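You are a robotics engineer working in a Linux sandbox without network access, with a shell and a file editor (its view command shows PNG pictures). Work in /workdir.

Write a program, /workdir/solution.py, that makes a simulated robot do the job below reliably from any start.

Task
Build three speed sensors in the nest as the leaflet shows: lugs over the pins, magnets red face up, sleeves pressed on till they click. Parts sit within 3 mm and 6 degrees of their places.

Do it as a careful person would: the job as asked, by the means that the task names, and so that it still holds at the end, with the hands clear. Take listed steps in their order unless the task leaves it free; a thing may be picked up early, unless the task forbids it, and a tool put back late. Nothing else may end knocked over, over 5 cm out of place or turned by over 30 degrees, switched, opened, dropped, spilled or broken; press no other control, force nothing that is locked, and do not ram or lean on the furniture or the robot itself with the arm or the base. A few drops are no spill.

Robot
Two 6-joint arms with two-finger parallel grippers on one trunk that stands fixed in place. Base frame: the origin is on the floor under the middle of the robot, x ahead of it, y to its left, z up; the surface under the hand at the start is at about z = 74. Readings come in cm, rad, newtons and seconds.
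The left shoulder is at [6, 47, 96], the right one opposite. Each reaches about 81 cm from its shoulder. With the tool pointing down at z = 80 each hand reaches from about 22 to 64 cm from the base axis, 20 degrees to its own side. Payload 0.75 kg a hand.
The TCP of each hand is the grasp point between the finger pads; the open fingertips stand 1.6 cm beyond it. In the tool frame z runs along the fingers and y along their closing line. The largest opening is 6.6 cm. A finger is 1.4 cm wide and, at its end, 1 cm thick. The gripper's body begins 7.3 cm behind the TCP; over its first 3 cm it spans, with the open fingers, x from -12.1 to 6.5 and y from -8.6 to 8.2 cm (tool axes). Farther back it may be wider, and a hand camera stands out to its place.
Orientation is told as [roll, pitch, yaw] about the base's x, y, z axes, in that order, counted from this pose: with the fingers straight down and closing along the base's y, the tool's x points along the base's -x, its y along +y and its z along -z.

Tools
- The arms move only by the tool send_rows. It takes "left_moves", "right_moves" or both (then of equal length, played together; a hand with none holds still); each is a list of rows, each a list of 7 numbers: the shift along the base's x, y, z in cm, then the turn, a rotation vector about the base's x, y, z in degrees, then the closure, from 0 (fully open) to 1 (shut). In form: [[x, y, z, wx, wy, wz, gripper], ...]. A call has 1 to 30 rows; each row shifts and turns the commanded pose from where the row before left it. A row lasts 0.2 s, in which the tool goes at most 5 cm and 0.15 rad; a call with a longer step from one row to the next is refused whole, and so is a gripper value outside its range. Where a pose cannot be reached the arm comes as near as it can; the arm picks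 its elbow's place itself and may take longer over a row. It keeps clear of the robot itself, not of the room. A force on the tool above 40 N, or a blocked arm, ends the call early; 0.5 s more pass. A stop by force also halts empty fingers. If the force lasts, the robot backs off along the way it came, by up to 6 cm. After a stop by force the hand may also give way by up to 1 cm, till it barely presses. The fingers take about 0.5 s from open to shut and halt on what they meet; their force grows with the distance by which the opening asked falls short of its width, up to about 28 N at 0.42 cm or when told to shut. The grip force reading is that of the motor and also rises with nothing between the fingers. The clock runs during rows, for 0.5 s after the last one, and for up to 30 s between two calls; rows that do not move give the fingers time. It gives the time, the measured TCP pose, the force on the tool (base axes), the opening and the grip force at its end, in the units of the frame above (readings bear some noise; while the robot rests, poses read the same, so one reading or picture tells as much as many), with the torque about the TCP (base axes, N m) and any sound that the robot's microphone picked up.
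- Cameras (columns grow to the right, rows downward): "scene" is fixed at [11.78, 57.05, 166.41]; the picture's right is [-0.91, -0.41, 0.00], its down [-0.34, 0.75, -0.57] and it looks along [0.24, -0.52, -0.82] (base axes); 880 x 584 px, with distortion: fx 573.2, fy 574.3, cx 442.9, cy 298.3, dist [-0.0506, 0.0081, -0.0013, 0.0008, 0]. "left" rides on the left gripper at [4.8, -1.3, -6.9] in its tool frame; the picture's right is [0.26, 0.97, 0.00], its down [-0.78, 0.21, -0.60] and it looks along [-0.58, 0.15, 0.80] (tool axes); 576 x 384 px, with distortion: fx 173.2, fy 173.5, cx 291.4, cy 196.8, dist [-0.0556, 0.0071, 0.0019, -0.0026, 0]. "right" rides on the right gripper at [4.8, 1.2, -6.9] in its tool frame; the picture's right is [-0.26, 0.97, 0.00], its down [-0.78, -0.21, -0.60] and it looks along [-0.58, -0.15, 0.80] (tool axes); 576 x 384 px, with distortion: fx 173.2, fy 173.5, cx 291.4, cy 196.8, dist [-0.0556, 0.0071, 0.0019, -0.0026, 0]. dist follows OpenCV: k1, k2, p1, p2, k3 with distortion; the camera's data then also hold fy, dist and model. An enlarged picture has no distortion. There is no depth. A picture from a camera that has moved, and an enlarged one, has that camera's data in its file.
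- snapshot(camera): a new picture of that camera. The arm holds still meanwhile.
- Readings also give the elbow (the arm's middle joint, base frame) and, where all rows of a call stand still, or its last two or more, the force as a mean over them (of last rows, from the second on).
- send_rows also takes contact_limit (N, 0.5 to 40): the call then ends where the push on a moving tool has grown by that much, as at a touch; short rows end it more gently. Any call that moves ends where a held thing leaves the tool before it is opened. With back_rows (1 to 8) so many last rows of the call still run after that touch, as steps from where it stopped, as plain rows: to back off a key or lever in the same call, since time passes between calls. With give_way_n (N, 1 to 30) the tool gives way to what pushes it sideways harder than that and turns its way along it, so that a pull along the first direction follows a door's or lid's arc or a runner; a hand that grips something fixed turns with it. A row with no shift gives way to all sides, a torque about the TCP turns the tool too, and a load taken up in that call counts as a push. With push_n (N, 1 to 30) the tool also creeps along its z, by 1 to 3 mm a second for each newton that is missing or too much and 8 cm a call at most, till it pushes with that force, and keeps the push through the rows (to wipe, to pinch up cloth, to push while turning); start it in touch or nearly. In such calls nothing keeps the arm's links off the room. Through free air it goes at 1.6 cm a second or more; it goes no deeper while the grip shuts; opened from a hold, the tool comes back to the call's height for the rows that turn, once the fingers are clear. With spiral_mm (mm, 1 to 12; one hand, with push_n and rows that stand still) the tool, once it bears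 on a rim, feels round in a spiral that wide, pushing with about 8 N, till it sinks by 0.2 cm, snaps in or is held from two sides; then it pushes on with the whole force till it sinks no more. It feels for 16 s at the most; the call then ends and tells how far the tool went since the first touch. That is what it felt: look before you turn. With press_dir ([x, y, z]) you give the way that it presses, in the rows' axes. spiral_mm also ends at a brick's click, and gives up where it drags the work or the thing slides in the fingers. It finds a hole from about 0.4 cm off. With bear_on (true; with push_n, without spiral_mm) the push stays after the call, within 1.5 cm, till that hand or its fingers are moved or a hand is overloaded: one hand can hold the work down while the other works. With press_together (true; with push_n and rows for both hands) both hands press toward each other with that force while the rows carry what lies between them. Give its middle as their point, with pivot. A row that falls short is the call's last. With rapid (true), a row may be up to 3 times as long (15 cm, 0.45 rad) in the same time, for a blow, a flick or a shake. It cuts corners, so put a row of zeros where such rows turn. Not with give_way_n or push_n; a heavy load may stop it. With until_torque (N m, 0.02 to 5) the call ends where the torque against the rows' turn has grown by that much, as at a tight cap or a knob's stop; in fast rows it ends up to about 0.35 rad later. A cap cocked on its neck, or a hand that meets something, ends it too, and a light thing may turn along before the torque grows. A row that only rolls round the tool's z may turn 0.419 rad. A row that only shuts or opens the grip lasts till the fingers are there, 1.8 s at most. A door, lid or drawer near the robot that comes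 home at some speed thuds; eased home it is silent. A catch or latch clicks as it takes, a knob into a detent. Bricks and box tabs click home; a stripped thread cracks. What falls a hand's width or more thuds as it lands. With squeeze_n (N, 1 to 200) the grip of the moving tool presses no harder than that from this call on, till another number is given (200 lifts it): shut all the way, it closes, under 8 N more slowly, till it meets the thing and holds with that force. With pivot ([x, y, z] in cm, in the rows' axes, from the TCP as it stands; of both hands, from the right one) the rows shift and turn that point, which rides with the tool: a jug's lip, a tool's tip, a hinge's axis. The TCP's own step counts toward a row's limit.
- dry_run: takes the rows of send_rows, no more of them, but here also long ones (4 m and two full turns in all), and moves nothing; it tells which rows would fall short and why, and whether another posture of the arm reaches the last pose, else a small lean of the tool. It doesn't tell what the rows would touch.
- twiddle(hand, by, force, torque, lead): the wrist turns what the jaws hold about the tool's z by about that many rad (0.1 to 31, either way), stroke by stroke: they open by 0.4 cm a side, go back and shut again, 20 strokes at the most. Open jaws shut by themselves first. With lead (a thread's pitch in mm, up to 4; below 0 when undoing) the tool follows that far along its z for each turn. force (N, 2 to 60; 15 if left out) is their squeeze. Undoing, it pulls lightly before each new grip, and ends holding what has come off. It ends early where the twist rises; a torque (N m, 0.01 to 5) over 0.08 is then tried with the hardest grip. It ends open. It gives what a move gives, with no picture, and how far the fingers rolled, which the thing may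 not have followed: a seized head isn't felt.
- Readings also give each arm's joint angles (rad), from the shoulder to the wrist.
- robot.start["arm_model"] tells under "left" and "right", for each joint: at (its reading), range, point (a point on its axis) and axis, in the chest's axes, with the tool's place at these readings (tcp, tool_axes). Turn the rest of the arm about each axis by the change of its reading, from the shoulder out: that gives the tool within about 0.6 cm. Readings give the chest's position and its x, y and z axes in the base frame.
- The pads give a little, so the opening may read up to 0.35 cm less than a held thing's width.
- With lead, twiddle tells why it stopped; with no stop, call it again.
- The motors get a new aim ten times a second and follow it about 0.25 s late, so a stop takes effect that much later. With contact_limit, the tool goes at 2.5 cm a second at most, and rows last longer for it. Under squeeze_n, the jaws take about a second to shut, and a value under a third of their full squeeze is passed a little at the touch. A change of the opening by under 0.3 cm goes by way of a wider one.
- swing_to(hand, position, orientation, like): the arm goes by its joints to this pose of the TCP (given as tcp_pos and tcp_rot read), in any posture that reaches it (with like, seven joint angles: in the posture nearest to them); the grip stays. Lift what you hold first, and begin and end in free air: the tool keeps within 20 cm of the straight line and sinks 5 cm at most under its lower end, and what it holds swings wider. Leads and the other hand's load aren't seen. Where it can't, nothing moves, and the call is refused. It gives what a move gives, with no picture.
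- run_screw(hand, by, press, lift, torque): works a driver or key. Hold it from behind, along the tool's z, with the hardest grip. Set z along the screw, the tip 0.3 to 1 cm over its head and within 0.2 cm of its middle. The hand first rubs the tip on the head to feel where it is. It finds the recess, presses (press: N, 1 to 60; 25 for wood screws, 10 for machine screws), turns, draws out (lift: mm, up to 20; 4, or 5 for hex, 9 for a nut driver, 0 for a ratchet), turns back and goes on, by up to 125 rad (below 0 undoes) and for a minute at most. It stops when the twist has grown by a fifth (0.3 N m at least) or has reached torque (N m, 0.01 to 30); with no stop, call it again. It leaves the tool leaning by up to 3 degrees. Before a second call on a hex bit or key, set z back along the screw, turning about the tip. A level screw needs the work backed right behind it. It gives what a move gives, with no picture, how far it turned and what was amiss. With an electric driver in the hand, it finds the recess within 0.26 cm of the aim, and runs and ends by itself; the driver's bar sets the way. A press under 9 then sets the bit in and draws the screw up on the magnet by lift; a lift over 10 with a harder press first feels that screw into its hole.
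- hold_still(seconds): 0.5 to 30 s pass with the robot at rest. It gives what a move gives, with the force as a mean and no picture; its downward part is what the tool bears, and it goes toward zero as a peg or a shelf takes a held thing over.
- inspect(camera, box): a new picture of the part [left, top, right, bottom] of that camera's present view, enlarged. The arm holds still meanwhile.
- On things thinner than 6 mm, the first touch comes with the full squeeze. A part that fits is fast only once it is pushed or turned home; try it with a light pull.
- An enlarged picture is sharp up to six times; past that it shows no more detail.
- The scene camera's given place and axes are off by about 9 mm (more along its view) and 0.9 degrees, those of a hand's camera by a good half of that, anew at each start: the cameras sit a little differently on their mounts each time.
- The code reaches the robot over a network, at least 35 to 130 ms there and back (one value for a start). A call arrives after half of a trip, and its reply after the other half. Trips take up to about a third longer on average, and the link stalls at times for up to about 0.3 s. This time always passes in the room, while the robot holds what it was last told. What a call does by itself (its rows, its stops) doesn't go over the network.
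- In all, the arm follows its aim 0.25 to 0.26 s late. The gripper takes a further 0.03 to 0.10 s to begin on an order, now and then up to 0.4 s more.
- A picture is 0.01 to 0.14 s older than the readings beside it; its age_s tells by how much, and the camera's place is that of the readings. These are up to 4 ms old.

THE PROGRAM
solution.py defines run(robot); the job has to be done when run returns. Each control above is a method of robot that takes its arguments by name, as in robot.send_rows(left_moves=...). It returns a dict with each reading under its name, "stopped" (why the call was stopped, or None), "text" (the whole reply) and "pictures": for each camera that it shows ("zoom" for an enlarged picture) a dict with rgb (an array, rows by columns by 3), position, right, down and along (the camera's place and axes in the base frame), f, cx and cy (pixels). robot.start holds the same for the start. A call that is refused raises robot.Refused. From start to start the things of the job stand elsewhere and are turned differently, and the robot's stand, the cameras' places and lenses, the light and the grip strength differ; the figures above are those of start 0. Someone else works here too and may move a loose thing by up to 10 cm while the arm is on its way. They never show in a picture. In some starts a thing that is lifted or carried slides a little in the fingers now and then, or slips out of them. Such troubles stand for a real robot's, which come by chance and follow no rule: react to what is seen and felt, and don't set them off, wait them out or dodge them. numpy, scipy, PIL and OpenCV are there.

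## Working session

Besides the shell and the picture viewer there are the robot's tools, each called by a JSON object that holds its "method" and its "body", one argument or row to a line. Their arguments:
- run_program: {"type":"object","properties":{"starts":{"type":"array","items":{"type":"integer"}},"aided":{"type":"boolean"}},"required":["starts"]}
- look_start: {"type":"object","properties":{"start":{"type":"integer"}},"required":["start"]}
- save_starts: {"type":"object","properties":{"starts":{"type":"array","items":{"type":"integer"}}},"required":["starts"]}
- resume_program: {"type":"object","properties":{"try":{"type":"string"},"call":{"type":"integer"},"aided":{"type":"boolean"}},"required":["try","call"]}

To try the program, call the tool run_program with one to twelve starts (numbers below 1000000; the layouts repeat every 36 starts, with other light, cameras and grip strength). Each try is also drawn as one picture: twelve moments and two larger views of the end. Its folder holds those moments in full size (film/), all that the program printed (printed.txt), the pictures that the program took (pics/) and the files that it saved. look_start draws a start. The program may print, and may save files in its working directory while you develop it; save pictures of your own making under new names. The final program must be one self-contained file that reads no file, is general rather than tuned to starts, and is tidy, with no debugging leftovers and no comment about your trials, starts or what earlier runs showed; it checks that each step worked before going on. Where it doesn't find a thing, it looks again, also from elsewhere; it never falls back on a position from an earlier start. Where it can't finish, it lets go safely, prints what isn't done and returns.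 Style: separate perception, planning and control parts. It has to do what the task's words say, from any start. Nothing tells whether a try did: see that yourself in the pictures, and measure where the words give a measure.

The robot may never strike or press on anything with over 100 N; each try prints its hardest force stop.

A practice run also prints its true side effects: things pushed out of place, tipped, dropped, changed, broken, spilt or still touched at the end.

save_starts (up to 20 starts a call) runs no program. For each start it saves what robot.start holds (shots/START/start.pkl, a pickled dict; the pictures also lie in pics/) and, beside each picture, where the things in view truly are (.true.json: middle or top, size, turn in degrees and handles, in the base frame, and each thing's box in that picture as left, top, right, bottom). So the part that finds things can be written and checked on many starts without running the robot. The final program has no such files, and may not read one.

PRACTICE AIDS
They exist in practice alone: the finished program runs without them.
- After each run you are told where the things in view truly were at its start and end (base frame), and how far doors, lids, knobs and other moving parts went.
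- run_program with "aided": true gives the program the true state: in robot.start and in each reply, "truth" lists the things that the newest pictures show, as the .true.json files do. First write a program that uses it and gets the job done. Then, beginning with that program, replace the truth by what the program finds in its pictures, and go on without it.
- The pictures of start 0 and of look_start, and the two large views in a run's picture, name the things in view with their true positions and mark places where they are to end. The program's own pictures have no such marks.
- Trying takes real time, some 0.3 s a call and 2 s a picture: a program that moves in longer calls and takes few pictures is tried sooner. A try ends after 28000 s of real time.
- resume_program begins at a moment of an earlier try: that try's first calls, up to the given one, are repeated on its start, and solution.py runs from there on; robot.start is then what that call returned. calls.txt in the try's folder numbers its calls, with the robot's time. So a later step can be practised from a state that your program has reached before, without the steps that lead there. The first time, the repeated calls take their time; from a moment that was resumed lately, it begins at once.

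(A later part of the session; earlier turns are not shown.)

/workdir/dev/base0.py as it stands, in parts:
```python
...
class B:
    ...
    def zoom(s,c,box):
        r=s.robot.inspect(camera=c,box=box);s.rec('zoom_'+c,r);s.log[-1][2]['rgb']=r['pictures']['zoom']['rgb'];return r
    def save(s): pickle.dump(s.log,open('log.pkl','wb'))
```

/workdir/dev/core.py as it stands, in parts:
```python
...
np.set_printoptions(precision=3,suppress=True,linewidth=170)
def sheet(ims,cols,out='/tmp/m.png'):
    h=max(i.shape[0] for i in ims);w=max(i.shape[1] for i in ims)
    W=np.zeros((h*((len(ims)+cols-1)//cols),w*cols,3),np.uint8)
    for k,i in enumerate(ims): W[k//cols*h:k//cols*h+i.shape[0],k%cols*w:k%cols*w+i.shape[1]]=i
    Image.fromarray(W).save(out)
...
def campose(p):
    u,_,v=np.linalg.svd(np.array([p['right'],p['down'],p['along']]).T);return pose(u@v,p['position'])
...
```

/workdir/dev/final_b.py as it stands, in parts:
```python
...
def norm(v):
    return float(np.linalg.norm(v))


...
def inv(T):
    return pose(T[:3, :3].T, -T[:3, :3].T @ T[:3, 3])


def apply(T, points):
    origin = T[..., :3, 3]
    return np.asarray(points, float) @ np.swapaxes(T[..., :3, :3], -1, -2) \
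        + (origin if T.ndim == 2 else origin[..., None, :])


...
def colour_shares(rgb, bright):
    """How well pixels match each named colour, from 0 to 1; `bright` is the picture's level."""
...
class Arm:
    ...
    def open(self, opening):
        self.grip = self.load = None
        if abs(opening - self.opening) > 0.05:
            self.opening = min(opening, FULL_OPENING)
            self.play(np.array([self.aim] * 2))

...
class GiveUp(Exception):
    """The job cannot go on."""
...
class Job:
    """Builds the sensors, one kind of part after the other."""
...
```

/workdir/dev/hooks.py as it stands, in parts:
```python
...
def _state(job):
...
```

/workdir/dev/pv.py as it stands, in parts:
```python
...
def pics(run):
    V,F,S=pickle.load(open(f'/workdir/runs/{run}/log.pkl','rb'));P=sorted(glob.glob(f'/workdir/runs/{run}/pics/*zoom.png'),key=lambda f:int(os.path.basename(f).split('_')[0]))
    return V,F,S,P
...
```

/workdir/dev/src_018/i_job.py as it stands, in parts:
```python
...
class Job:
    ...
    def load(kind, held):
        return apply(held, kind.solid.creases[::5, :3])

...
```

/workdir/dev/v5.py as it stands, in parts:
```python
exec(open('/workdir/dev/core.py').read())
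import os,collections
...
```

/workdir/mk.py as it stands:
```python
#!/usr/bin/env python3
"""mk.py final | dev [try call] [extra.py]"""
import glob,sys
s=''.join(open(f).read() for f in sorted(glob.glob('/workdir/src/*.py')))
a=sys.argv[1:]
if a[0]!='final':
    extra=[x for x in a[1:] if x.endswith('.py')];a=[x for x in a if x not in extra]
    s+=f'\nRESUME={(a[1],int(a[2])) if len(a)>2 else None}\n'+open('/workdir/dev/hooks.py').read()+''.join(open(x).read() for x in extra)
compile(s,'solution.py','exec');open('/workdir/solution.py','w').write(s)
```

{"method": "run_program", "body": {
  "starts": [26,27,28,29,30]
}}

```text
start 26: the program ran to its end; ended at 1340 s after 844 calls; force stops 0; side effects: none; picture: runs/040_start26/film.png
truly, at the start (base frame, cm): sensor head middle [55.4, 13.3, 77.2], turned 112.0 degrees; seal ring middle [52.2, -30.0, 75.2], turned 44.0 degrees; ring magnet middle [46.3, 27.4, 75.2], turned -47.0 degrees; copper coil middle [34.4, -19.2, 74.8], turned 118.0 degrees; sensor head middle [33.0, 24.4, 77.2], turned -97.0 degrees; seal ring middle [58.1, -27.4, 74.4], turned 94.0 degrees; ring magnet middle [35.3, 7.3, 74.4], turned 45.0 degrees; copper coil middle [65.4, -25.3, 74.8], turned 131.0 degrees; sensor head middle [47.9, 36.1, 78.0], turned 150.0 degrees; seal ring middle [59.2, -16.9, 74.4], turned -15.0 degrees; ring magnet middle [54.4, -5.1, 74.4], turned -152.0 degrees; copper coil middle [30.6, -1.7, 74.8], turned 176.0 degrees; sensor sleeve middle [36.5, -45.5, 75.8], turned 176.0 degrees; sensor sleeve middle [44.3, -19.9, 75.8], turned 90.0 degrees; sensor sleeve middle [43.9, -30.8, 76.6], turned 164.0 degrees; coil kit board middle [44.0, -32.8, 74.6], turned -88.0 degrees
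truly, at the end (base frame, cm): sensor head middle [45.5, -10.5, 78.2], turned -90.0 degrees; seal ring middle [46.3, -10.6, 77.7], turned 74.0 degrees; copper coil middle [46.3, -10.5, 80.3], turned 114.0 degrees; sensor head middle [45.4, -3.0, 78.1], turned -90.0 degrees; seal ring middle [46.2, -3.0, 77.7], turned 124.0 degrees; ring magnet middle [46.2, -3.0, 79.1], turned 20.0 degrees; sensor head middle [45.5, 4.5, 78.2], turned -90.0 degrees; seal ring middle [46.3, 4.5, 77.7], turned -14.0 degrees; ring magnet middle [46.3, -10.5, 79.1], turned -104.0 degrees; copper coil middle [46.3, 4.5, 80.3], turned -156.0 degrees; sensor sleeve middle [46.3, -10.5, 79.9], turned -138.0 degrees; sensor sleeve middle [46.3, -3.0, 79.9], turned 106.0 degrees; sensor sleeve middle [46.3, 4.5, 79.9], turned 105.0 degrees; coil kit board middle [44.0, -32.8, 74.6], turned -88.0 degrees; head kit board middle [47.2, 28.5, 75.2], turned -105.0 degrees
Sensor 1 is built.
Sensor 2 is built.
Sensor 3 is built.

start 27: the program ran to its end; ended at 1303 s after 815 calls; force stops 0; side effects: none; picture: runs/040_start27/film.png
truly, at the start (base frame, cm): sensor head middle [48.6, 47.5, 77.2], turned -89.0 degrees; seal ring middle [29.1, -13.1, 74.4], turned 52.0 degrees; ring magnet middle [30.8, 42.8, 74.4], turned -86.0 degrees; copper coil middle [34.2, -14.1, 74.8], turned 127.0 degrees; sensor head middle [46.2, 23.6, 78.1], turned 89.0 degrees; seal ring middle [28.9, 12.1, 74.4], turned -152.0 degrees; ring magnet middle [35.2, 41.3, 74.4], turned -1.0 degrees; copper coil middle [51.0, -20.0, 74.8], turned -105.0 degrees; sensor head middle [30.0, 21.2, 77.2], turned -89.0 degrees; seal ring middle [29.6, -26.0, 75.2], turned -78.0 degrees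; ring magnet middle [29.1, -8.1, 74.4], turned 91.0 degrees; copper coil middle [62.1, -23.7, 74.8], turned -71.0 degrees; sensor sleeve middle [32.5, -2.7, 75.8], turned 46.0 degrees; sensor sleeve middle [52.7, 5.0, 75.8], turned 53.0 degrees; sensor sleeve middle [29.2, -40.8, 75.8], turned -129.0 degrees; head kit board middle [46.8, 28.0, 75.2], turned -95.0 degrees
truly, at the end (base frame, cm): sensor head middle [40.5, 9.5, 78.2], turned -90.0 degrees; seal ring middle [41.3, 2.0, 77.7], turned 7.0 degrees; ring magnet middle [41.3, 2.0, 79.1], turned 5.0 degrees; sensor head middle [40.5, -5.5, 78.1], turned -89.0 degrees; seal ring middle [41.3, 9.5, 77.7], turned -138.0 degrees; ring magnet middle [41.3, 9.5, 79.1], turned -29.0 degrees; sensor head middle [40.4, 2.0, 78.1], turned -90.0 degrees; seal ring middle [41.3, -5.5, 77.7], turned -78.0 degrees; copper coil middle [41.3, 9.5, 80.3], turned -71.0 degrees; sensor sleeve middle [41.3, 2.0, 79.9], turned 61.0 degrees; sensor sleeve middle [41.3, 9.5, 79.9], turned 69.0 degrees; sensor sleeve middle [41.3, -5.5, 79.9], turned -97.0 degrees; coil kit board middle [37.8, -26.6, 74.6], turned -91.0 degrees; head kit board middle [46.8, 28.0, 75.2], turned -95.0 degrees
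Setback: the fingers did not close on the magnet
Sensor 1 is built.
Sensor 2 is built.
Sensor 3 is built.

start 28: the program ran to its end; ended at 1741 s after 1086 calls; force stops 0; side effects: none; picture: runs/040_start28/film.png
truly, at the start (base frame, cm): sensor head middle [33.0, 30.0, 77.2], turned -150.0 degrees; seal ring middle [39.5, -22.6, 75.2], turned -17.0 degrees; ring magnet middle [33.3, 24.7, 74.4], turned 170.0 degrees; copper coil middle [60.3, -30.5, 74.8], turned -107.0 degrees; sensor head middle [65.5, 33.5, 77.2], turned -167.0 degrees; seal ring middle [35.0, 1.4, 74.4], turned 78.0 degrees; ring magnet middle [36.0, 11.6, 74.4], turned 168.0 degrees; copper coil middle [55.4, 16.4, 74.8], turned -42.0 degrees; sensor head middle [56.7, 10.3, 75.9], turned -102.0 degrees; seal ring middle [55.6, -16.4, 74.4], turned -93.0 degrees; ring magnet middle [36.2, 7.8, 74.4], turned -52.0 degrees; copper coil middle [55.9, -9.9, 74.8], turned -34.0 degrees; sensor sleeve middle [33.7, -4.5, 75.8], turned -51.0 degrees; sensor sleeve middle [30.1, 0.5, 75.8], turned -168.0 degrees; sensor sleeve middle [58.1, -23.8, 75.8], turned 23.0 degrees; head kit board middle [44.5, 34.5, 75.2], turned -90.0 degrees
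truly, at the end (base frame, cm): sensor head middle [45.4, 14.5, 78.1], turned -90.0 degrees; seal ring middle [46.2, 7.0, 77.7], turned 104.0 degrees; ring magnet middle [46.2, 14.6, 79.1], turned 167.0 degrees; sensor head middle [45.5, 7.0, 78.1], turned -90.0 degrees; seal ring middle [46.2, 14.6, 77.7], turned 63.0 degrees; ring magnet middle [46.2, 7.0, 79.1], turned 164.0 degrees; copper coil middle [46.2, 14.6, 80.3], turned 68.0 degrees; sensor head middle [45.4, -0.5, 78.2], turned -90.0 degrees; seal ring middle [46.2, -0.6, 77.7], turned -80.0 degrees; ring magnet middle [46.2, -0.6, 79.1], turned -77.0 degrees; sensor sleeve middle [46.3, 7.0, 79.9], turned -36.0 degrees; sensor sleeve middle [46.3, 14.5, 79.9], turned -152.0 degrees; sensor sleeve middle [46.3, -0.5, 79.9], turned -96.0 degrees; head kit board middle [44.5, 34.5, 75.2], turned -90.0 degrees; coil kit board middle [41.2, -21.1, 74.6], turned -98.0 degrees
Setback: there was no grip on a head
Setback: the sleeve does not go in
Setback: a sleeve is not where it was seen
Sensor 1 is built.
Sensor 2 is built.
Sensor 3 is built.

start 29: the program ran to its end; ended at 1314 s after 783 calls; force stops 0; side effects: none; picture: runs/040_start29/film.png
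truly, at the start (base frame, cm): sensor head middle [50.2, 7.1, 77.2], turned -23.0 degrees; seal ring middle [28.6, -33.3, 74.4], turned -11.0 degrees; ring magnet middle [52.2, 32.1, 74.4], turned -63.0 degrees; copper coil middle [27.6, -28.7, 74.8], turned 137.0 degrees; sensor head middle [37.9, 39.6, 77.2], turned -99.0 degrees; seal ring middle [31.3, -10.9, 74.4], turned -95.0 degrees; ring magnet middle [31.9, 21.1, 75.2], turned 169.0 degrees; copper coil middle [27.2, 1.2, 74.8], turned 76.0 degrees; sensor head middle [29.0, 7.7, 77.2], turned 127.0 degrees; seal ring middle [50.1, -6.7, 74.4], turned 22.0 degrees; ring magnet middle [53.8, 20.8, 74.4], turned 177.0 degrees; copper coil middle [46.5, -35.8, 75.6], turned -91.0 degrees; sensor sleeve middle [29.8, -16.2, 75.8], turned -66.0 degrees; sensor sleeve middle [44.1, -26.3, 76.6], turned -110.0 degrees; sensor sleeve middle [39.7, -31.1, 76.6], turned 42.0 degrees; head kit board middle [39.5, 24.5, 75.2], turned -90.0 degrees
truly, at the end (base frame, cm): sensor head middle [40.5, -3.0, 78.1], turned -90.0 degrees; seal ring middle [41.3, -10.5, 77.7], turned -26.0 degrees; copper coil middle [41.3, -10.4, 80.3], turned 137.0 degrees; sensor head middle [40.4, 4.5, 78.1], turned -90.0 degrees; seal ring middle [41.3, 4.5, 77.7], turned -80.0 degrees; ring magnet middle [41.3, 4.5, 79.1], turned 168.0 degrees; copper coil middle [41.3, 4.5, 80.3], turned 36.0 degrees; sensor head middle [40.5, -10.5, 78.1], turned -89.0 degrees; seal ring middle [41.3, -3.0, 77.7], turned 53.0 degrees; ring magnet middle [41.3, -3.0, 79.1], turned 162.0 degrees; copper coil middle [41.3, -3.0, 80.3], turned -65.0 degrees; sensor sleeve middle [41.3, 4.5, 79.9], turned -108.0 degrees; sensor sleeve middle [41.3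, -10.5, 79.9], turned -93.0 degrees; sensor sleeve middle [41.3, -3.0, 79.9], turned 57.0 degrees; coil kit board middle [43.6, -31.6, 74.6], turned -111.0 degrees; head kit board middle [39.5, 24.5, 75.2], turned -90.0 degrees
Sensor 1 is built.
Sensor 2 is built.
Sensor 3 is built.

start 30: the program ran to its end; ended at 1431 s after 898 calls; force stops 0; side effects: none; picture: runs/040_start30/film.png
truly, at the start (base frame, cm): sensor head middle [56.9, 9.5, 77.2], turned -178.0 degrees; seal ring middle [33.6, -17.1, 74.4], turned -112.0 degrees; ring magnet middle [35.0, 2.8, 74.4], turned -1.0 degrees; copper coil middle [35.2, -12.8, 74.8], turned -82.0 degrees; sensor head middle [49.4, 11.4, 77.2], turned 122.0 degrees; seal ring middle [56.7, -10.9, 74.4], turned -142.0 degrees; ring magnet middle [61.9, 35.1, 74.4], turned -172.0 degrees; copper coil middle [45.0, -18.3, 74.8], turned -109.0 degrees; sensor head middle [45.5, 43.1, 77.2], turned 52.0 degrees; seal ring middle [52.8, -44.8, 74.4], turned 20.0 degrees; ring magnet middle [56.3, 21.3, 74.4], turned -107.0 degrees; copper coil middle [59.3, -44.4, 74.8], turned -9.0 degrees; sensor sleeve middle [56.3, -23.3, 75.2], turned -91.0 degrees; sensor sleeve middle [33.8, -5.8, 75.8], turned -173.0 degrees; sensor sleeve middle [47.0, -51.2, 75.8], turned -85.0 degrees; coil kit board middle [44.5, -30.5, 74.6], turned -90.0 degrees
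truly, at the end (base frame, cm): sensor head middle [45.4, -3.0, 78.1], turned -89.0 degrees; seal ring middle [46.2, 4.5, 77.7], turned -6.0 degrees; ring magnet middle [46.3, -10.5, 79.1], turned -16.0 degrees; copper coil middle [46.3, -10.5, 80.3], turned -80.0 degrees; sensor head middle [45.4, 4.5, 78.1], turned -90.0 degrees; seal ring middle [46.2, -3.0, 77.7], turned -122.0 degrees; sensor head middle [45.4, -10.5, 78.2], turned -89.0 degrees; seal ring middle [46.2, -10.5, 77.7], turned 65.0 degrees; sensor sleeve middle [46.3, -3.0, 79.9], turned -118.0 degrees; sensor sleeve middle [46.3, 4.5, 79.9], turned -158.0 degrees; sensor sleeve middle [46.3, -10.5, 79.9], turned -41.0 degrees; coil kit board middle [44.5, -30.5, 74.6], turned -90.0 degrees; head kit board middle [44.5, 24.5, 75.2], turned -90.0 degrees
Setback: a ring is not where it was seen
Sensor 1 is built.
Sensor 2 is built.
Sensor 3 is built.
```

```bash
cd /workdir; tail -5 runs/040_start28/calls.txt | cut -c1-220; ls runs/040_start28/pics | tail -4; cat runs/040_start28/pics/$(ls runs/040_start28/pics | grep json | tail -1) | cut -c1-500
```

```text
1082 1726.6 s inspect
1083 1732.2 s send_rows
1084 1736.5 s send_rows
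1085 1736.6 s inspect
1086 1741.2 s send_rows
998_zoom.json
998_zoom.png
999_zoom.json
999_zoom.png
{"position": [40.47, -4.45, 88.25], "right": [-0.4488, 0.8838, 0.1323], "down": [0.6045, 0.1911, 0.7733], "along": [0.6582, 0.427, -0.6201], "f": 763.0, "cx": 309.0, "cy": 288.7, "age_s": 0.038}
```

View /workdir/runs/040_start28/film.png

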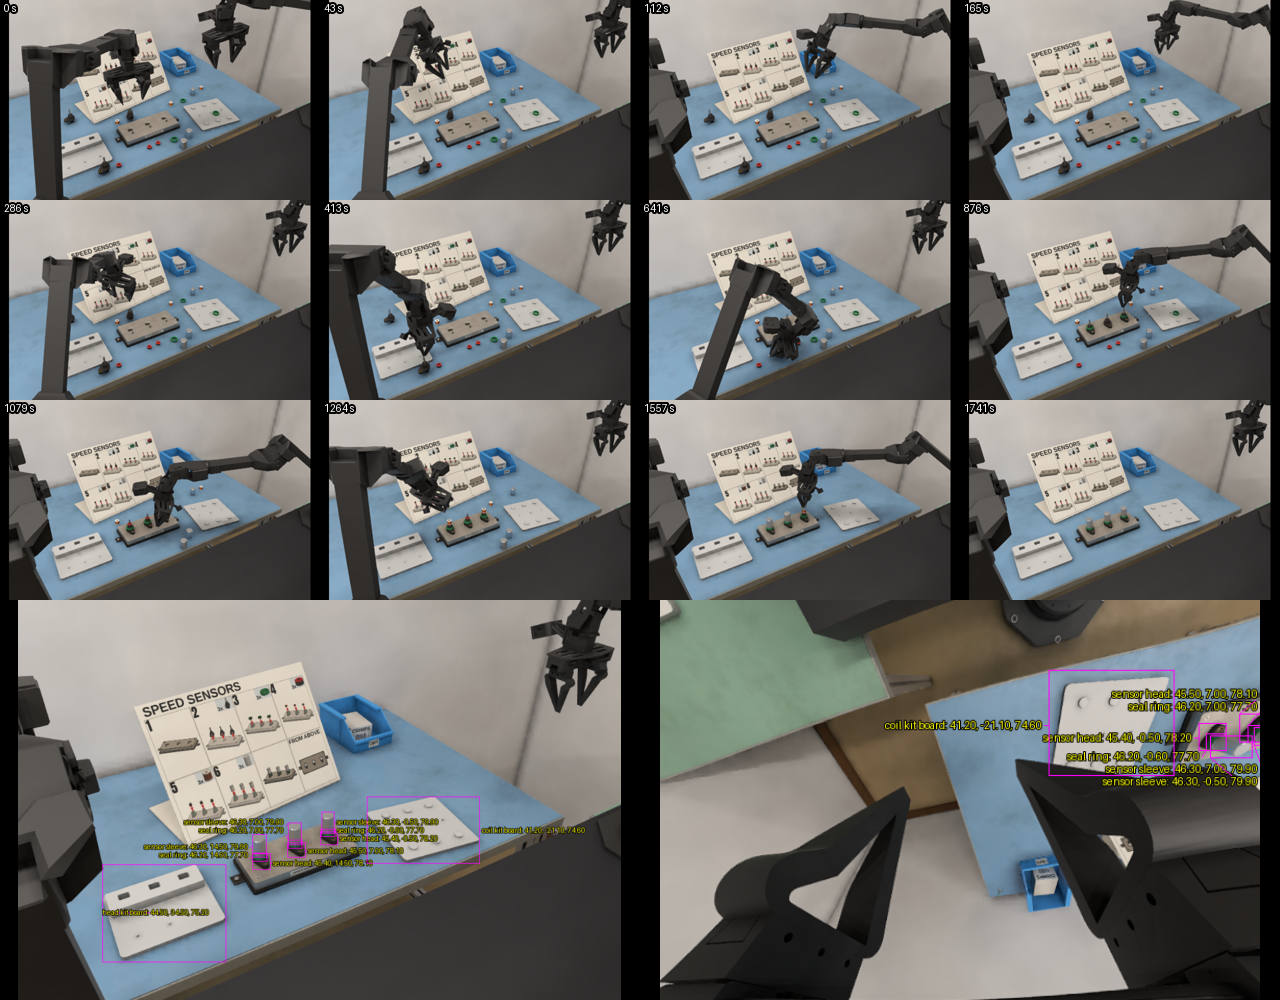

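```bash
cd /workdir && export OMP_NUM_THREADS=1; cat > dev/hid.py <<'E'
"""hid.py run:x:y ... : each station after its magnet, after its coil, and at the end"""
exec(open('/workdir/dev/core.py').read())
import os
rows=[]
for a in sys.argv[1:]:
    run,x,y=a.split(':');P=sorted(glob.glob(f'/workdir/runs/{run}/pics/*zoom.png'),key=lambda f:int(os.path.basename(f).split('_')[0]));row=[]
    J=[json.load(open(p[:-3]+'json')) for p in P]
    for dy in (-7.5,0,7.5):
        pt=np.array([float(x),float(y)+dy,78.9]);c=[]
        for p,j in zip(P,J):
            L=apply(inv(campose(j)),pt)
            if L[2]<5: continue
            u=j['f']*L[:2]/L[2]+[j['cx'],j['cy']];s=j['f']/L[2]
            if norm(u-[288,192])/s<3.6 and 36<s<62 and L[2]>11.5:
                im=np.array(Image.open(p).convert('RGB'));m=im[40:344,136:440];sh=colour_shares(m.astype(np.float32),200);c.append((sh['red'].sum()/s/s,sh['copper'].sum()/s/s,m))
        red=[k for k in c if k[0]>1.0 and k[1]<0.5];cop=[k for k in c if k[1]>0.5]
        row+=[cv2.resize(k[-1][2],(142,142),interpolation=cv2.INTER_AREA) if k else np.zeros((142,142,3),np.uint8) for k in (red,cop,c)]
    row=np.hstack(row);cv2.putText(row,run[4:],(3,14),0,.45,(255,0,255),1);rows.append(row)
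Image.fromarray(np.vstack(rows)).save('/tmp/m.png')
E
python3 dev/hid.py 040_start26:46.3:-3 040_start27:41.3:2 040_start28:46.3:7 040_start29:41.3:-3 040_start30:46.3:-3
```

```text
(no output)
```

View /tmp/m.png

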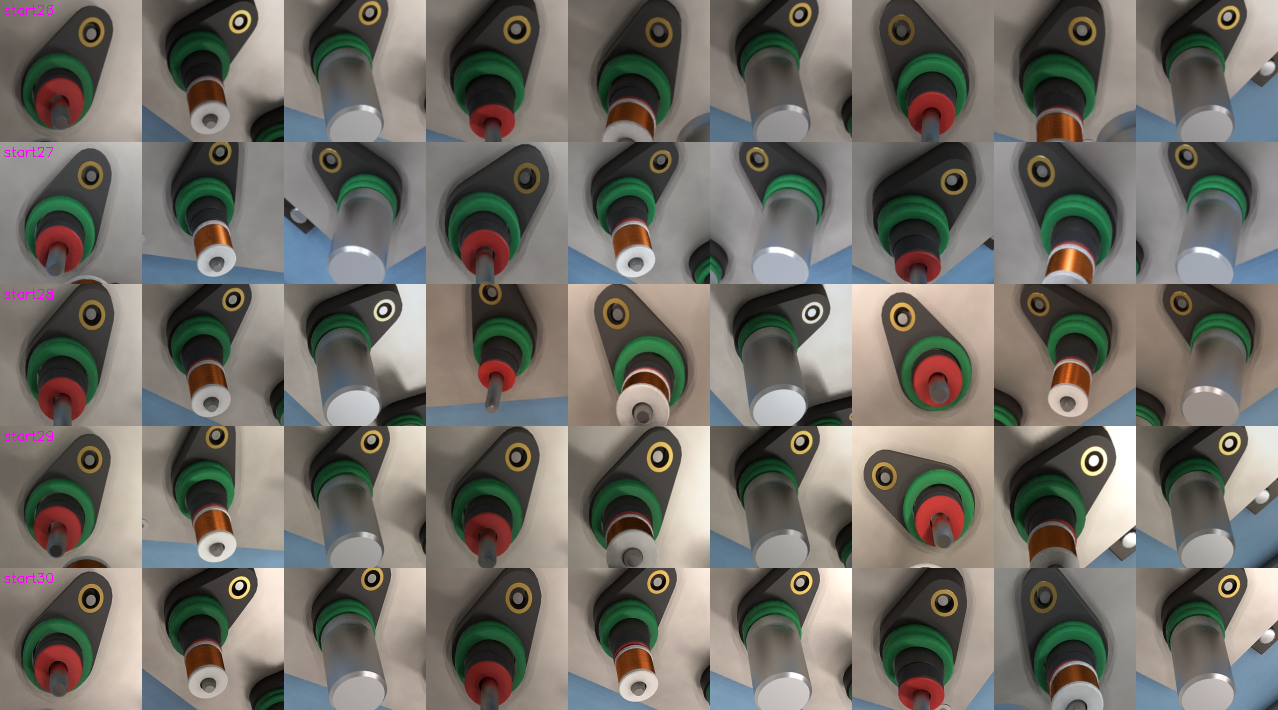

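{"method": "run_program", "body": {
  "starts": [31,32,33,34,35]
}}

```text
start 31: the program ran to its end; ended at 1391 s after 860 calls; force stops 0; side effects: none; picture: runs/041_start31/film.png
truly, at the start (base frame, cm): sensor head middle [62.6, 9.6, 74.9], turned 98.0 degrees; seal ring middle [56.5, -38.0, 74.4], turned 144.0 degrees; ring magnet middle [32.2, 14.8, 74.4], turned -94.0 degrees; copper coil middle [43.8, -30.1, 74.8], turned -4.0 degrees; sensor head middle [40.8, 25.6, 77.2], turned -84.0 degrees; seal ring middle [54.6, -21.2, 74.4], turned -123.0 degrees; ring magnet middle [47.3, 27.6, 74.4], turned -153.0 degrees; copper coil middle [52.2, -42.6, 75.6], turned 12.0 degrees; sensor head middle [35.4, -16.7, 77.2], turned 98.0 degrees; seal ring middle [35.0, -28.1, 74.4], turned 169.0 degrees; ring magnet middle [31.7, -12.2, 74.4], turned -103.0 degrees; copper coil middle [45.0, -57.6, 74.8], turned -9.0 degrees; sensor sleeve middle [37.6, -10.7, 75.8], turned -75.0 degrees; sensor sleeve middle [58.9, -46.3, 75.8], turned 91.0 degrees; sensor sleeve middle [58.9, -15.0, 75.8], turned -167.0 degrees; head kit board middle [48.8, 10.2, 75.2], turned -108.0 degrees
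truly, at the end (base frame, cm): sensor head middle [45.5, -13.0, 78.1], turned -90.0 degrees; seal ring middle [46.3, -20.4, 77.7], turned 158.0 degrees; ring magnet middle [46.3, -13.0, 79.1], turned -154.0 degrees; copper coil middle [46.3, -5.5, 80.3], turned 53.0 degrees; sensor head middle [45.5, -5.5, 78.1], turned -90.0 degrees; seal ring middle [46.3, -5.5, 77.7], turned -108.0 degrees; ring magnet middle [46.3, -5.6, 79.1], turned 116.0 degrees; sensor head middle [45.5, -20.5, 78.2], turned -90.0 degrees; seal ring middle [46.3, -13.0, 77.7], turned -176.0 degrees; ring magnet middle [46.3, -20.4, 79.1], turned -132.0 degrees; sensor sleeve middle [46.3, -13.0, 79.9], turned -61.0 degrees; sensor sleeve middle [46.3, -20.5, 79.9], turned 120.0 degrees; sensor sleeve middle [46.3, -5.5, 79.9], turned -152.0 degrees; coil kit board middle [44.5, -40.5, 74.6], turned -90.0 degrees; feed bar middle [38.5, 79.0, 74.6], turned -90.0 degrees
Setback: there was no grip on a head
Sensor 1 is built.
Sensor 2 is built.
Sensor 3 is built.

start 32: the program ran to its end; ended at 2021 s after 1035 calls; force stops 0; side effects: none; picture: runs/041_start32/film.png
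truly, at the start (base frame, cm): sensor head middle [66.5, 28.3, 77.2], turned 21.0 degrees; seal ring middle [61.1, -0.5, 74.4], turned 29.0 degrees; ring magnet middle [40.0, 27.3, 74.8], turned 88.0 degrees; copper coil middle [49.2, -15.4, 75.4], turned -172.0 degrees; sensor head middle [40.2, -0.4, 77.2], turned -106.0 degrees; seal ring middle [36.6, -18.4, 74.4], turned 123.0 degrees; ring magnet middle [37.0, 16.9, 74.4], turned -118.0 degrees; copper coil middle [56.1, -16.6, 74.8], turned -130.0 degrees; sensor head middle [41.1, 42.6, 77.2], turned -75.0 degrees; seal ring middle [48.5, -44.3, 74.4], turned -49.0 degrees; ring magnet middle [42.8, 10.7, 74.4], turned 109.0 degrees; copper coil middle [59.3, -21.5, 74.8], turned 68.0 degrees; sensor sleeve middle [50.6, -32.8, 76.6], turned -128.0 degrees; sensor sleeve middle [36.2, -37.4, 75.8], turned -95.0 degrees; sensor sleeve middle [61.0, -16.2, 75.8], turned -47.0 degrees; coil kit board middle [49.5, -30.5, 74.6], turned -90.0 degrees
truly, at the end (base frame, cm): sensor head middle [50.4, -3.0, 78.2], turned -90.0 degrees; seal ring middle [61.1, -0.5, 74.4], turned 29.0 degrees; ring magnet middle [40.0, 27.3, 74.8], turned 88.0 degrees; copper coil middle [49.2, -15.4, 75.4], turned -172.0 degrees; sensor head middle [50.5, -10.5, 78.2], turned -90.0 degrees; seal ring middle [51.4, -10.5, 77.7], turned 123.0 degrees; ring magnet middle [37.0, 16.9, 74.4], turned -118.0 degrees; copper coil middle [56.1, -16.6, 74.8], turned -130.0 degrees; sensor head middle [50.5, 4.5, 78.2], turned -90.0 degrees; seal ring middle [51.2, -3.0, 77.7], turned 43.0 degrees; ring magnet middle [42.8, 10.7, 74.4], turned 109.0 degrees; copper coil middle [59.3, -21.5, 74.8], turned 68.0 degrees; sensor sleeve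 middle [50.6, -32.8, 76.6], turned -128.0 degrees; sensor sleeve middle [36.2, -37.4, 75.8], turned -95.0 degrees; sensor sleeve middle [61.0, -16.2, 75.8], turned -47.0 degrees; coil kit board middle [49.5, -30.5, 74.6], turned -90.0 degrees
 the fingers
Setback: there is no room for the fingers
Setback: there is no room for the fingers
Setback: there is no room for the fingers
Setback: there is no room for the fingers
Setback: there is no room for the fingers
Setback: there is no room for the fingers
Setback: there is no room for the fingers
Setback: there is no room for the fingers
Setback: there is no room for the fingers
Setback: there is no room for the fingers
Setback: there is no room for the fingers
Setback: there is no room for the fingers
Setback: there is no room for the fingers
Setback: there is no room for the fingers
Setback: there is no room for the fingers
Setback: there is no room for the fingers
Setback: there is no room for the fingers
Setback: there is no room for the fingers
Setback: there is no room for the fingers
Setback: there is no room for the fingers
Setback: there is no room for the fingers
Setback: there is no room for the fingers
Setback: there is no room for the fingers
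Setback: there is no room for the fingers
Setback: there is no room for the fingers
Setback: there is no room for the fingers
Setback: there is no room for the fingers
Setback: there is no room for the fingers
Setback: there is no room for the fingers
Setback: there is no room for the fingers
Setback: there is no room for the fingers
Setback: there is no room for the fingers
Setback: there is no room for the fingers
Setback: there is no room for the fingers
Setback: there is no room for the fingers
Setback: there is no room for the fingers
Setback: there is no room for the fingers
Setback: there is no room for the fingers
Setback: there is no room for the fingers
Setback: there is no room for the fingers
Setback: there is no room for the fingers
Setback: there is no room for the fingers
Setback: there is no room for the fingers
Setback: there is no room for the fingers
Setback: there is no room for the fingers
Setback: there is no room for the fingers
Setback: there is no room for the fingers
Setback: there is no room for the fingers
Setback: there is no room for the fingers
Setback: there is no room for the fingers
Setback: there is no room for the fingers
Setback: there is no room for the fingers
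Setback: there is no room for the fingers
Setback: there is no room for the fingers
Setback: there is no room for the fingers
Not finished: there have been too many setbacks
Sensor 1 lacks its magnet, coil, sleeve.
Sensor 2 lacks its magnet, coil, sleeve.
Sensor 3 lacks its ring, magnet, coil, sleeve.

start 33: the program ran to its end; ended at 1590 s after 993 calls; force stops 0; side effects: none; picture: runs/041_start33/film.png
truly, at the start (base frame, cm): sensor head middle [70.1, 37.4, 77.2], turned 72.0 degrees; seal ring middle [62.5, -20.9, 74.4], turned 175.0 degrees; ring magnet middle [40.1, 14.6, 74.4], turned -105.0 degrees; copper coil middle [34.9, -21.1, 74.8], turned 140.0 degrees; sensor head middle [37.6, 38.0, 77.2], turned -166.0 degrees; seal ring middle [56.9, -9.6, 74.8], turned 22.0 degrees; ring magnet middle [67.7, 30.4, 74.4], turned -129.0 degrees; copper coil middle [44.5, -28.3, 75.6], turned -135.0 degrees; sensor head middle [61.0, 13.2, 77.2], turned 14.0 degrees; seal ring middle [64.0, -39.8, 74.4], turned 8.0 degrees; ring magnet middle [45.4, 48.5, 74.4], turned -59.0 degrees; copper coil middle [47.2, -16.5, 74.8], turned -1.0 degrees; sensor sleeve middle [35.2, -30.3, 75.8], turned -11.0 degrees; sensor sleeve middle [47.8, -32.4, 76.6], turned 122.0 degrees; sensor sleeve middle [41.4, -18.8, 76.6], turned 26.0 degrees; coil kit board middle [48.5, -26.7, 74.6], turned -90.0 degrees
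truly, at the end (base frame, cm): sensor head middle [50.5, 9.5, 78.2], turned -90.0 degrees; seal ring middle [51.3, 2.0, 77.7], turned 175.0 degrees; ring magnet middle [51.3, -5.5, 79.1], turned -142.0 degrees; copper coil middle [51.3, 2.0, 80.3], turned -113.0 degrees; sensor head middle [50.5, -5.5, 78.2], turned -90.0 degrees; seal ring middle [51.3, 9.5, 77.7], turned 46.0 degrees; copper coil middle [51.3, -5.5, 80.3], turned -67.0 degrees; sensor head middle [50.5, 2.0, 78.1], turned -91.0 degrees; seal ring middle [51.3, -5.5, 77.7], turned 53.0 degrees; ring magnet middle [51.3, 9.6, 79.1], turned -124.0 degrees; copper coil middle [51.3, 9.6, 80.3], turned 142.0 degrees; sensor sleeve middle [51.3, 9.5, 79.9], turned 129.0 degrees; sensor sleeve middle [51.3, 2.0, 79.9], turned 77.0 degrees; sensor sleeve middle [51.3, -5.5, 79.9], turned 11.0 degrees; head kit board middle [49.5, 29.5, 75.2], turned -90.0 degrees; coil kit board middle [48.5, -26.7, 74.6], turned -90.0 degrees
Sensor 1 is built.
Sensor 2 is built.
Sensor 3 is built.

start 34: the program ran to its end; ended at 1402 s after 870 calls; force stops 0; side effects: none; picture: runs/041_start34/film.png
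truly, at the start (base frame, cm): sensor head middle [55.4, 10.5, 77.2], turned -15.0 degrees; seal ring middle [27.6, -12.2, 74.4], turned -110.0 degrees; ring magnet middle [30.3, 10.8, 74.4], turned -43.0 degrees; copper coil middle [32.2, 5.5, 74.8], turned 46.0 degrees; sensor head middle [29.1, 25.4, 77.2], turned -170.0 degrees; seal ring middle [27.7, -38.9, 74.4], turned 28.0 degrees; ring magnet middle [35.1, 11.2, 74.4], turned -134.0 degrees; copper coil middle [44.4, -17.5, 74.8], turned 170.0 degrees; sensor head middle [54.1, 2.7, 77.2], turned 77.0 degrees; seal ring middle [46.1, -44.1, 74.4], turned 7.0 degrees; ring magnet middle [46.8, 12.4, 74.4], turned 78.0 degrees; copper coil middle [57.8, -18.1, 74.8], turned 69.0 degrees; sensor sleeve middle [27.5, -7.1, 75.8], turned 79.0 degrees; sensor sleeve middle [47.9, 2.8, 75.8], turned 73.0 degrees; sensor sleeve middle [56.0, -9.9, 75.8], turned 101.0 degrees; coil kit board middle [39.5, -30.5, 74.6], turned -90.0 degrees
truly, at the end (base frame, cm): sensor head middle [40.5, -3.0, 78.1], turned -90.0 degrees; seal ring middle [41.3, 4.4, 77.7], turned -171.0 degrees; ring magnet middle [41.2, -10.5, 79.1], turned -78.0 degrees; copper coil middle [41.4, 4.4, 80.3], turned 22.0 degrees; sensor head middle [40.5, 4.5, 78.2], turned -90.0 degrees; seal ring middle [41.2, -10.5, 77.7], turned 58.0 degrees; ring magnet middle [41.4, 4.5, 79.1], turned -133.0 degrees; copper coil middle [41.2, -10.5, 80.3], turned 155.0 degrees; sensor head middle [40.4, -10.5, 78.2], turned -90.0 degrees; seal ring middle [41.3, -2.9, 77.7], turned 53.0 degrees; ring magnet middle [41.3, -2.9, 79.1], turned 62.0 degrees; sensor sleeve middle [41.3, -10.5, 79.9], turned 94.0 degrees; sensor sleeve middle [41.3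, 4.5, 79.9], turned -32.0 degrees; sensor sleeve middle [41.3, -3.0, 79.9], turned 117.0 degrees; coil kit board middle [39.5, -30.5, 74.6], turned -90.0 degrees; head kit board middle [39.5, 24.5, 75.2], turned -90.0 degrees
Setback: the part has slipped out of the fingers
Sensor 1 is built.
Sensor 2 is built.
Sensor 3 is built.

start 35: the program ran to its end; ended at 1456 s after 923 calls; force stops 0; side effects: none; picture: runs/041_start35/film.png
truly, at the start (base frame, cm): sensor head middle [50.3, 35.9, 77.2], turned 27.0 degrees; seal ring middle [32.8, -13.7, 74.4], turned 48.0 degrees; ring magnet middle [33.0, -5.5, 74.4], turned 38.0 degrees; copper coil middle [33.8, -24.2, 74.8], turned 80.0 degrees; sensor head middle [48.0, 6.3, 77.2], turned 44.0 degrees; seal ring middle [37.9, -1.7, 74.4], turned 7.0 degrees; ring magnet middle [35.8, 8.0, 74.4], turned 172.0 degrees; copper coil middle [55.6, -47.9, 74.8], turned 14.0 degrees; sensor head middle [57.0, 16.8, 77.2], turned 93.0 degrees; seal ring middle [57.9, -40.7, 74.4], turned 16.0 degrees; ring magnet middle [55.2, -2.9, 74.4], turned -139.0 degrees; copper coil middle [56.7, -26.8, 74.8], turned 82.0 degrees; sensor sleeve middle [32.9, -49.5, 75.8], turned -150.0 degrees; sensor sleeve middle [32.6, -43.9, 75.2], turned 163.0 degrees; sensor sleeve middle [41.0, -38.9, 76.6], turned 93.0 degrees; head kit board middle [44.5, 19.5, 75.2], turned -90.0 degrees
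truly, at the end (base frame, cm): sensor head middle [45.4, -0.5, 78.2], turned -91.0 degrees; seal ring middle [46.2, -15.5, 77.7], turned 49.0 degrees; ring magnet middle [46.3, -15.5, 79.1], turned 8.0 degrees; copper coil middle [46.3, -0.5, 80.3], turned -23.0 degrees; sensor head middle [45.4, -15.5, 78.2], turned -90.0 degrees; seal ring middle [46.3, -0.5, 77.7], turned -25.0 degrees; ring magnet middle [46.3, -0.5, 79.1], turned 155.0 degrees; sensor head middle [45.4, -8.0, 78.1], turned -90.0 degrees; seal ring middle [46.3, -7.9, 77.7], turned 61.0 degrees; ring magnet middle [46.3, -8.0, 79.1], turned -155.0 degrees; sensor sleeve middle [46.3, -15.5, 79.9], turned -104.0 degrees; sensor sleeve middle [46.3, -0.5, 79.9], turned -165.0 degrees; sensor sleeve middle [46.3, -8.0, 79.9], turned 123.0 degrees; coil kit board middle [42.5, -33.2, 74.6], turned -101.0 degrees; head kit board middle [44.5, 19.5, 75.2], turned -90.0 degrees
Setback: the fingers do not get to the head
Sensor 1 is built.
Sensor 2 is built.
Sensor 3 is built.
```

View /workdir/runs/041_start32/film.png

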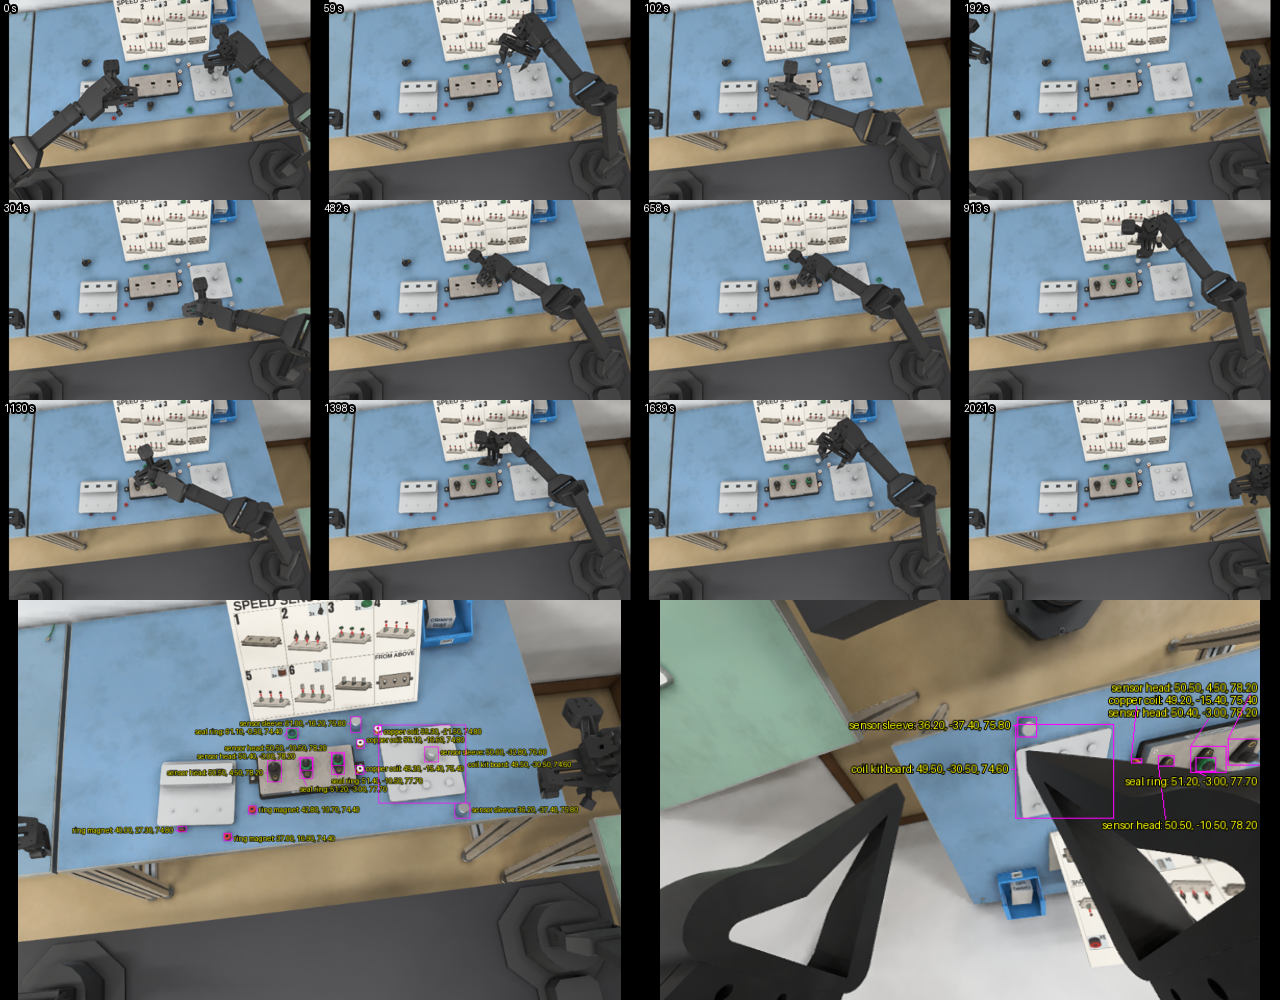

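```bash
cd /workdir; export OMP_NUM_THREADS=1; uniq -c runs/041_start32/printed.txt; python3 dev/hid.py 041_start31:46.3:-13 041_start33:51.3:2 041_start34:41.3:-3 041_start35:46.3:-8; cp /tmp/m.png /tmp/m2.png
```

```text
     80 Setback: there is no room for the fingers
      1 Not finished: there have been too many setbacks
      1 Sensor 1 lacks its magnet, coil, sleeve.
      1 Sensor 2 lacks its magnet, coil, sleeve.
      1 Sensor 3 lacks its ring, magnet, coil, sleeve.
```

View /tmp/m2.png

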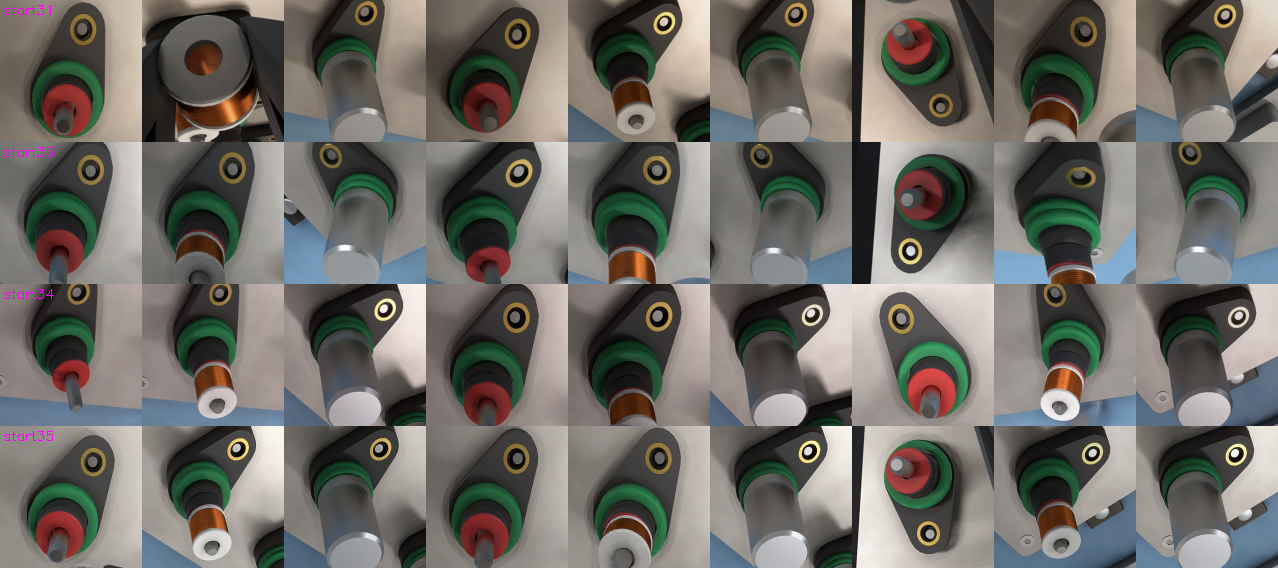

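```bash
cd /workdir && cat > /tmp/t3.py <<'E'
def _test(job):
    _state(job);raise GiveUp('test done')
Job.build=_test
E
./mk.py dev /tmp/t3.py
```

```text
(no output)
```

{"method": "run_program", "body": {
  "starts": [32,28]
}}

```text
start 32: the program ran to its end; ended at 423 s after 179 calls; force stops 0; side effects: none; picture: runs/042_start32/film.png
truly, at the start (base frame, cm): sensor head middle [66.5, 28.3, 77.2], turned 21.0 degrees; seal ring middle [61.1, -0.5, 74.4], turned 29.0 degrees; ring magnet middle [40.0, 27.3, 74.8], turned 88.0 degrees; copper coil middle [49.2, -15.4, 75.4], turned -172.0 degrees; sensor head middle [40.2, -0.4, 77.2], turned -106.0 degrees; seal ring middle [36.6, -18.4, 74.4], turned 123.0 degrees; ring magnet middle [37.0, 16.9, 74.4], turned -118.0 degrees; copper coil middle [56.1, -16.6, 74.8], turned -130.0 degrees; sensor head middle [41.1, 42.6, 77.2], turned -75.0 degrees; seal ring middle [48.5, -44.3, 74.4], turned -49.0 degrees; ring magnet middle [42.8, 10.7, 74.4], turned 109.0 degrees; copper coil middle [59.3, -21.5, 74.8], turned 68.0 degrees; sensor sleeve middle [50.6, -32.8, 76.6], turned -128.0 degrees; sensor sleeve middle [36.2, -37.4, 75.8], turned -95.0 degrees; sensor sleeve middle [61.0, -16.2, 75.8], turned -47.0 degrees; coil kit board middle [49.5, -30.5, 74.6], turned -90.0 degrees
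truly, at the end (base frame, cm): sensor head middle [66.5, 28.3, 77.2], turned 21.0 degrees; seal ring middle [61.1, -0.5, 74.4], turned 29.0 degrees; ring magnet middle [40.0, 27.3, 74.8], turned 88.0 degrees; copper coil middle [49.2, -15.4, 75.4], turned -172.0 degrees; sensor head middle [40.2, -0.4, 77.2], turned -106.0 degrees; seal ring middle [36.6, -18.4, 74.4], turned 123.0 degrees; ring magnet middle [37.0, 16.9, 74.4], turned -118.0 degrees; copper coil middle [56.1, -16.6, 74.8], turned -130.0 degrees; sensor head middle [41.1, 42.6, 77.2], turned -75.0 degrees; seal ring middle [48.5, -44.3, 74.4], turned -49.0 degrees; ring magnet middle [42.8, 10.7, 74.4], turned 109.0 degrees; copper coil middle [59.3, -21.5, 74.8], turned 68.0 degrees; sensor sleeve middle [50.6, -32.8, 76.6], turned -128.0 degrees; sensor sleeve middle [36.2, -37.4, 75.8], turned -95.0 degrees; sensor sleeve middle [61.0, -16.2, 75.8], turned -47.0 degrees; coil kit board middle [49.5, -30.5, 74.6], turned -90.0 degrees
Not finished: test done
Sensor 1 lacks its head, ring, magnet, coil, sleeve.
Sensor 2 lacks its head, ring, magnet, coil, sleeve.
Sensor 3 lacks its head, ring, magnet, coil, sleeve.

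start 28: the program ran to its end; ended at 410 s after 175 calls; force stops 0; side effects: none; picture: runs/042_start28/film.png
truly, at the start (base frame, cm): sensor head middle [33.0, 30.0, 77.2], turned -150.0 degrees; seal ring middle [39.5, -22.6, 75.2], turned -17.0 degrees; ring magnet middle [33.3, 24.7, 74.4], turned 170.0 degrees; copper coil middle [60.3, -30.5, 74.8], turned -107.0 degrees; sensor head middle [65.5, 33.5, 77.2], turned -167.0 degrees; seal ring middle [35.0, 1.4, 74.4], turned 78.0 degrees; ring magnet middle [36.0, 11.6, 74.4], turned 168.0 degrees; copper coil middle [55.4, 16.4, 74.8], turned -42.0 degrees; sensor head middle [56.7, 10.3, 75.9], turned -102.0 degrees; seal ring middle [55.6, -16.4, 74.4], turned -93.0 degrees; ring magnet middle [36.2, 7.8, 74.4], turned -52.0 degrees; copper coil middle [55.9, -9.9, 74.8], turned -34.0 degrees; sensor sleeve middle [33.7, -4.5, 75.8], turned -51.0 degrees; sensor sleeve middle [30.1, 0.5, 75.8], turned -168.0 degrees; sensor sleeve middle [58.1, -23.8, 75.8], turned 23.0 degrees; head kit board middle [44.5, 34.5, 75.2], turned -90.0 degrees
truly, at the end (base frame, cm): sensor head middle [33.0, 30.0, 77.2], turned -150.0 degrees; seal ring middle [39.5, -22.6, 75.2], turned -17.0 degrees; ring magnet middle [33.3, 24.7, 74.4], turned 170.0 degrees; copper coil middle [60.3, -30.5, 74.8], turned -107.0 degrees; sensor head middle [65.5, 33.5, 77.2], turned -167.0 degrees; seal ring middle [35.0, 1.4, 74.4], turned 78.0 degrees; ring magnet middle [36.0, 11.6, 74.4], turned 168.0 degrees; copper coil middle [55.4, 16.4, 74.8], turned -42.0 degrees; sensor head middle [56.7, 10.3, 75.9], turned -102.0 degrees; seal ring middle [55.6, -16.4, 74.4], turned -93.0 degrees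; ring magnet middle [36.2, 7.8, 74.4], turned -52.0 degrees; copper coil middle [55.9, -9.9, 74.8], turned -34.0 degrees; sensor sleeve middle [33.7, -4.5, 75.8], turned -51.0 degrees; sensor sleeve middle [30.1, 0.5, 75.8], turned -168.0 degrees; sensor sleeve middle [58.1, -23.8, 75.8], turned 23.0 degrees; head kit board middle [44.5, 34.5, 75.2], turned -90.0 degrees
Not finished: test done
Sensor 1 lacks its head, ring, magnet, coil, sleeve.
Sensor 2 lacks its head, ring, magnet, coil, sleeve.
Sensor 3 lacks its head, ring, magnet, coil, sleeve.
```

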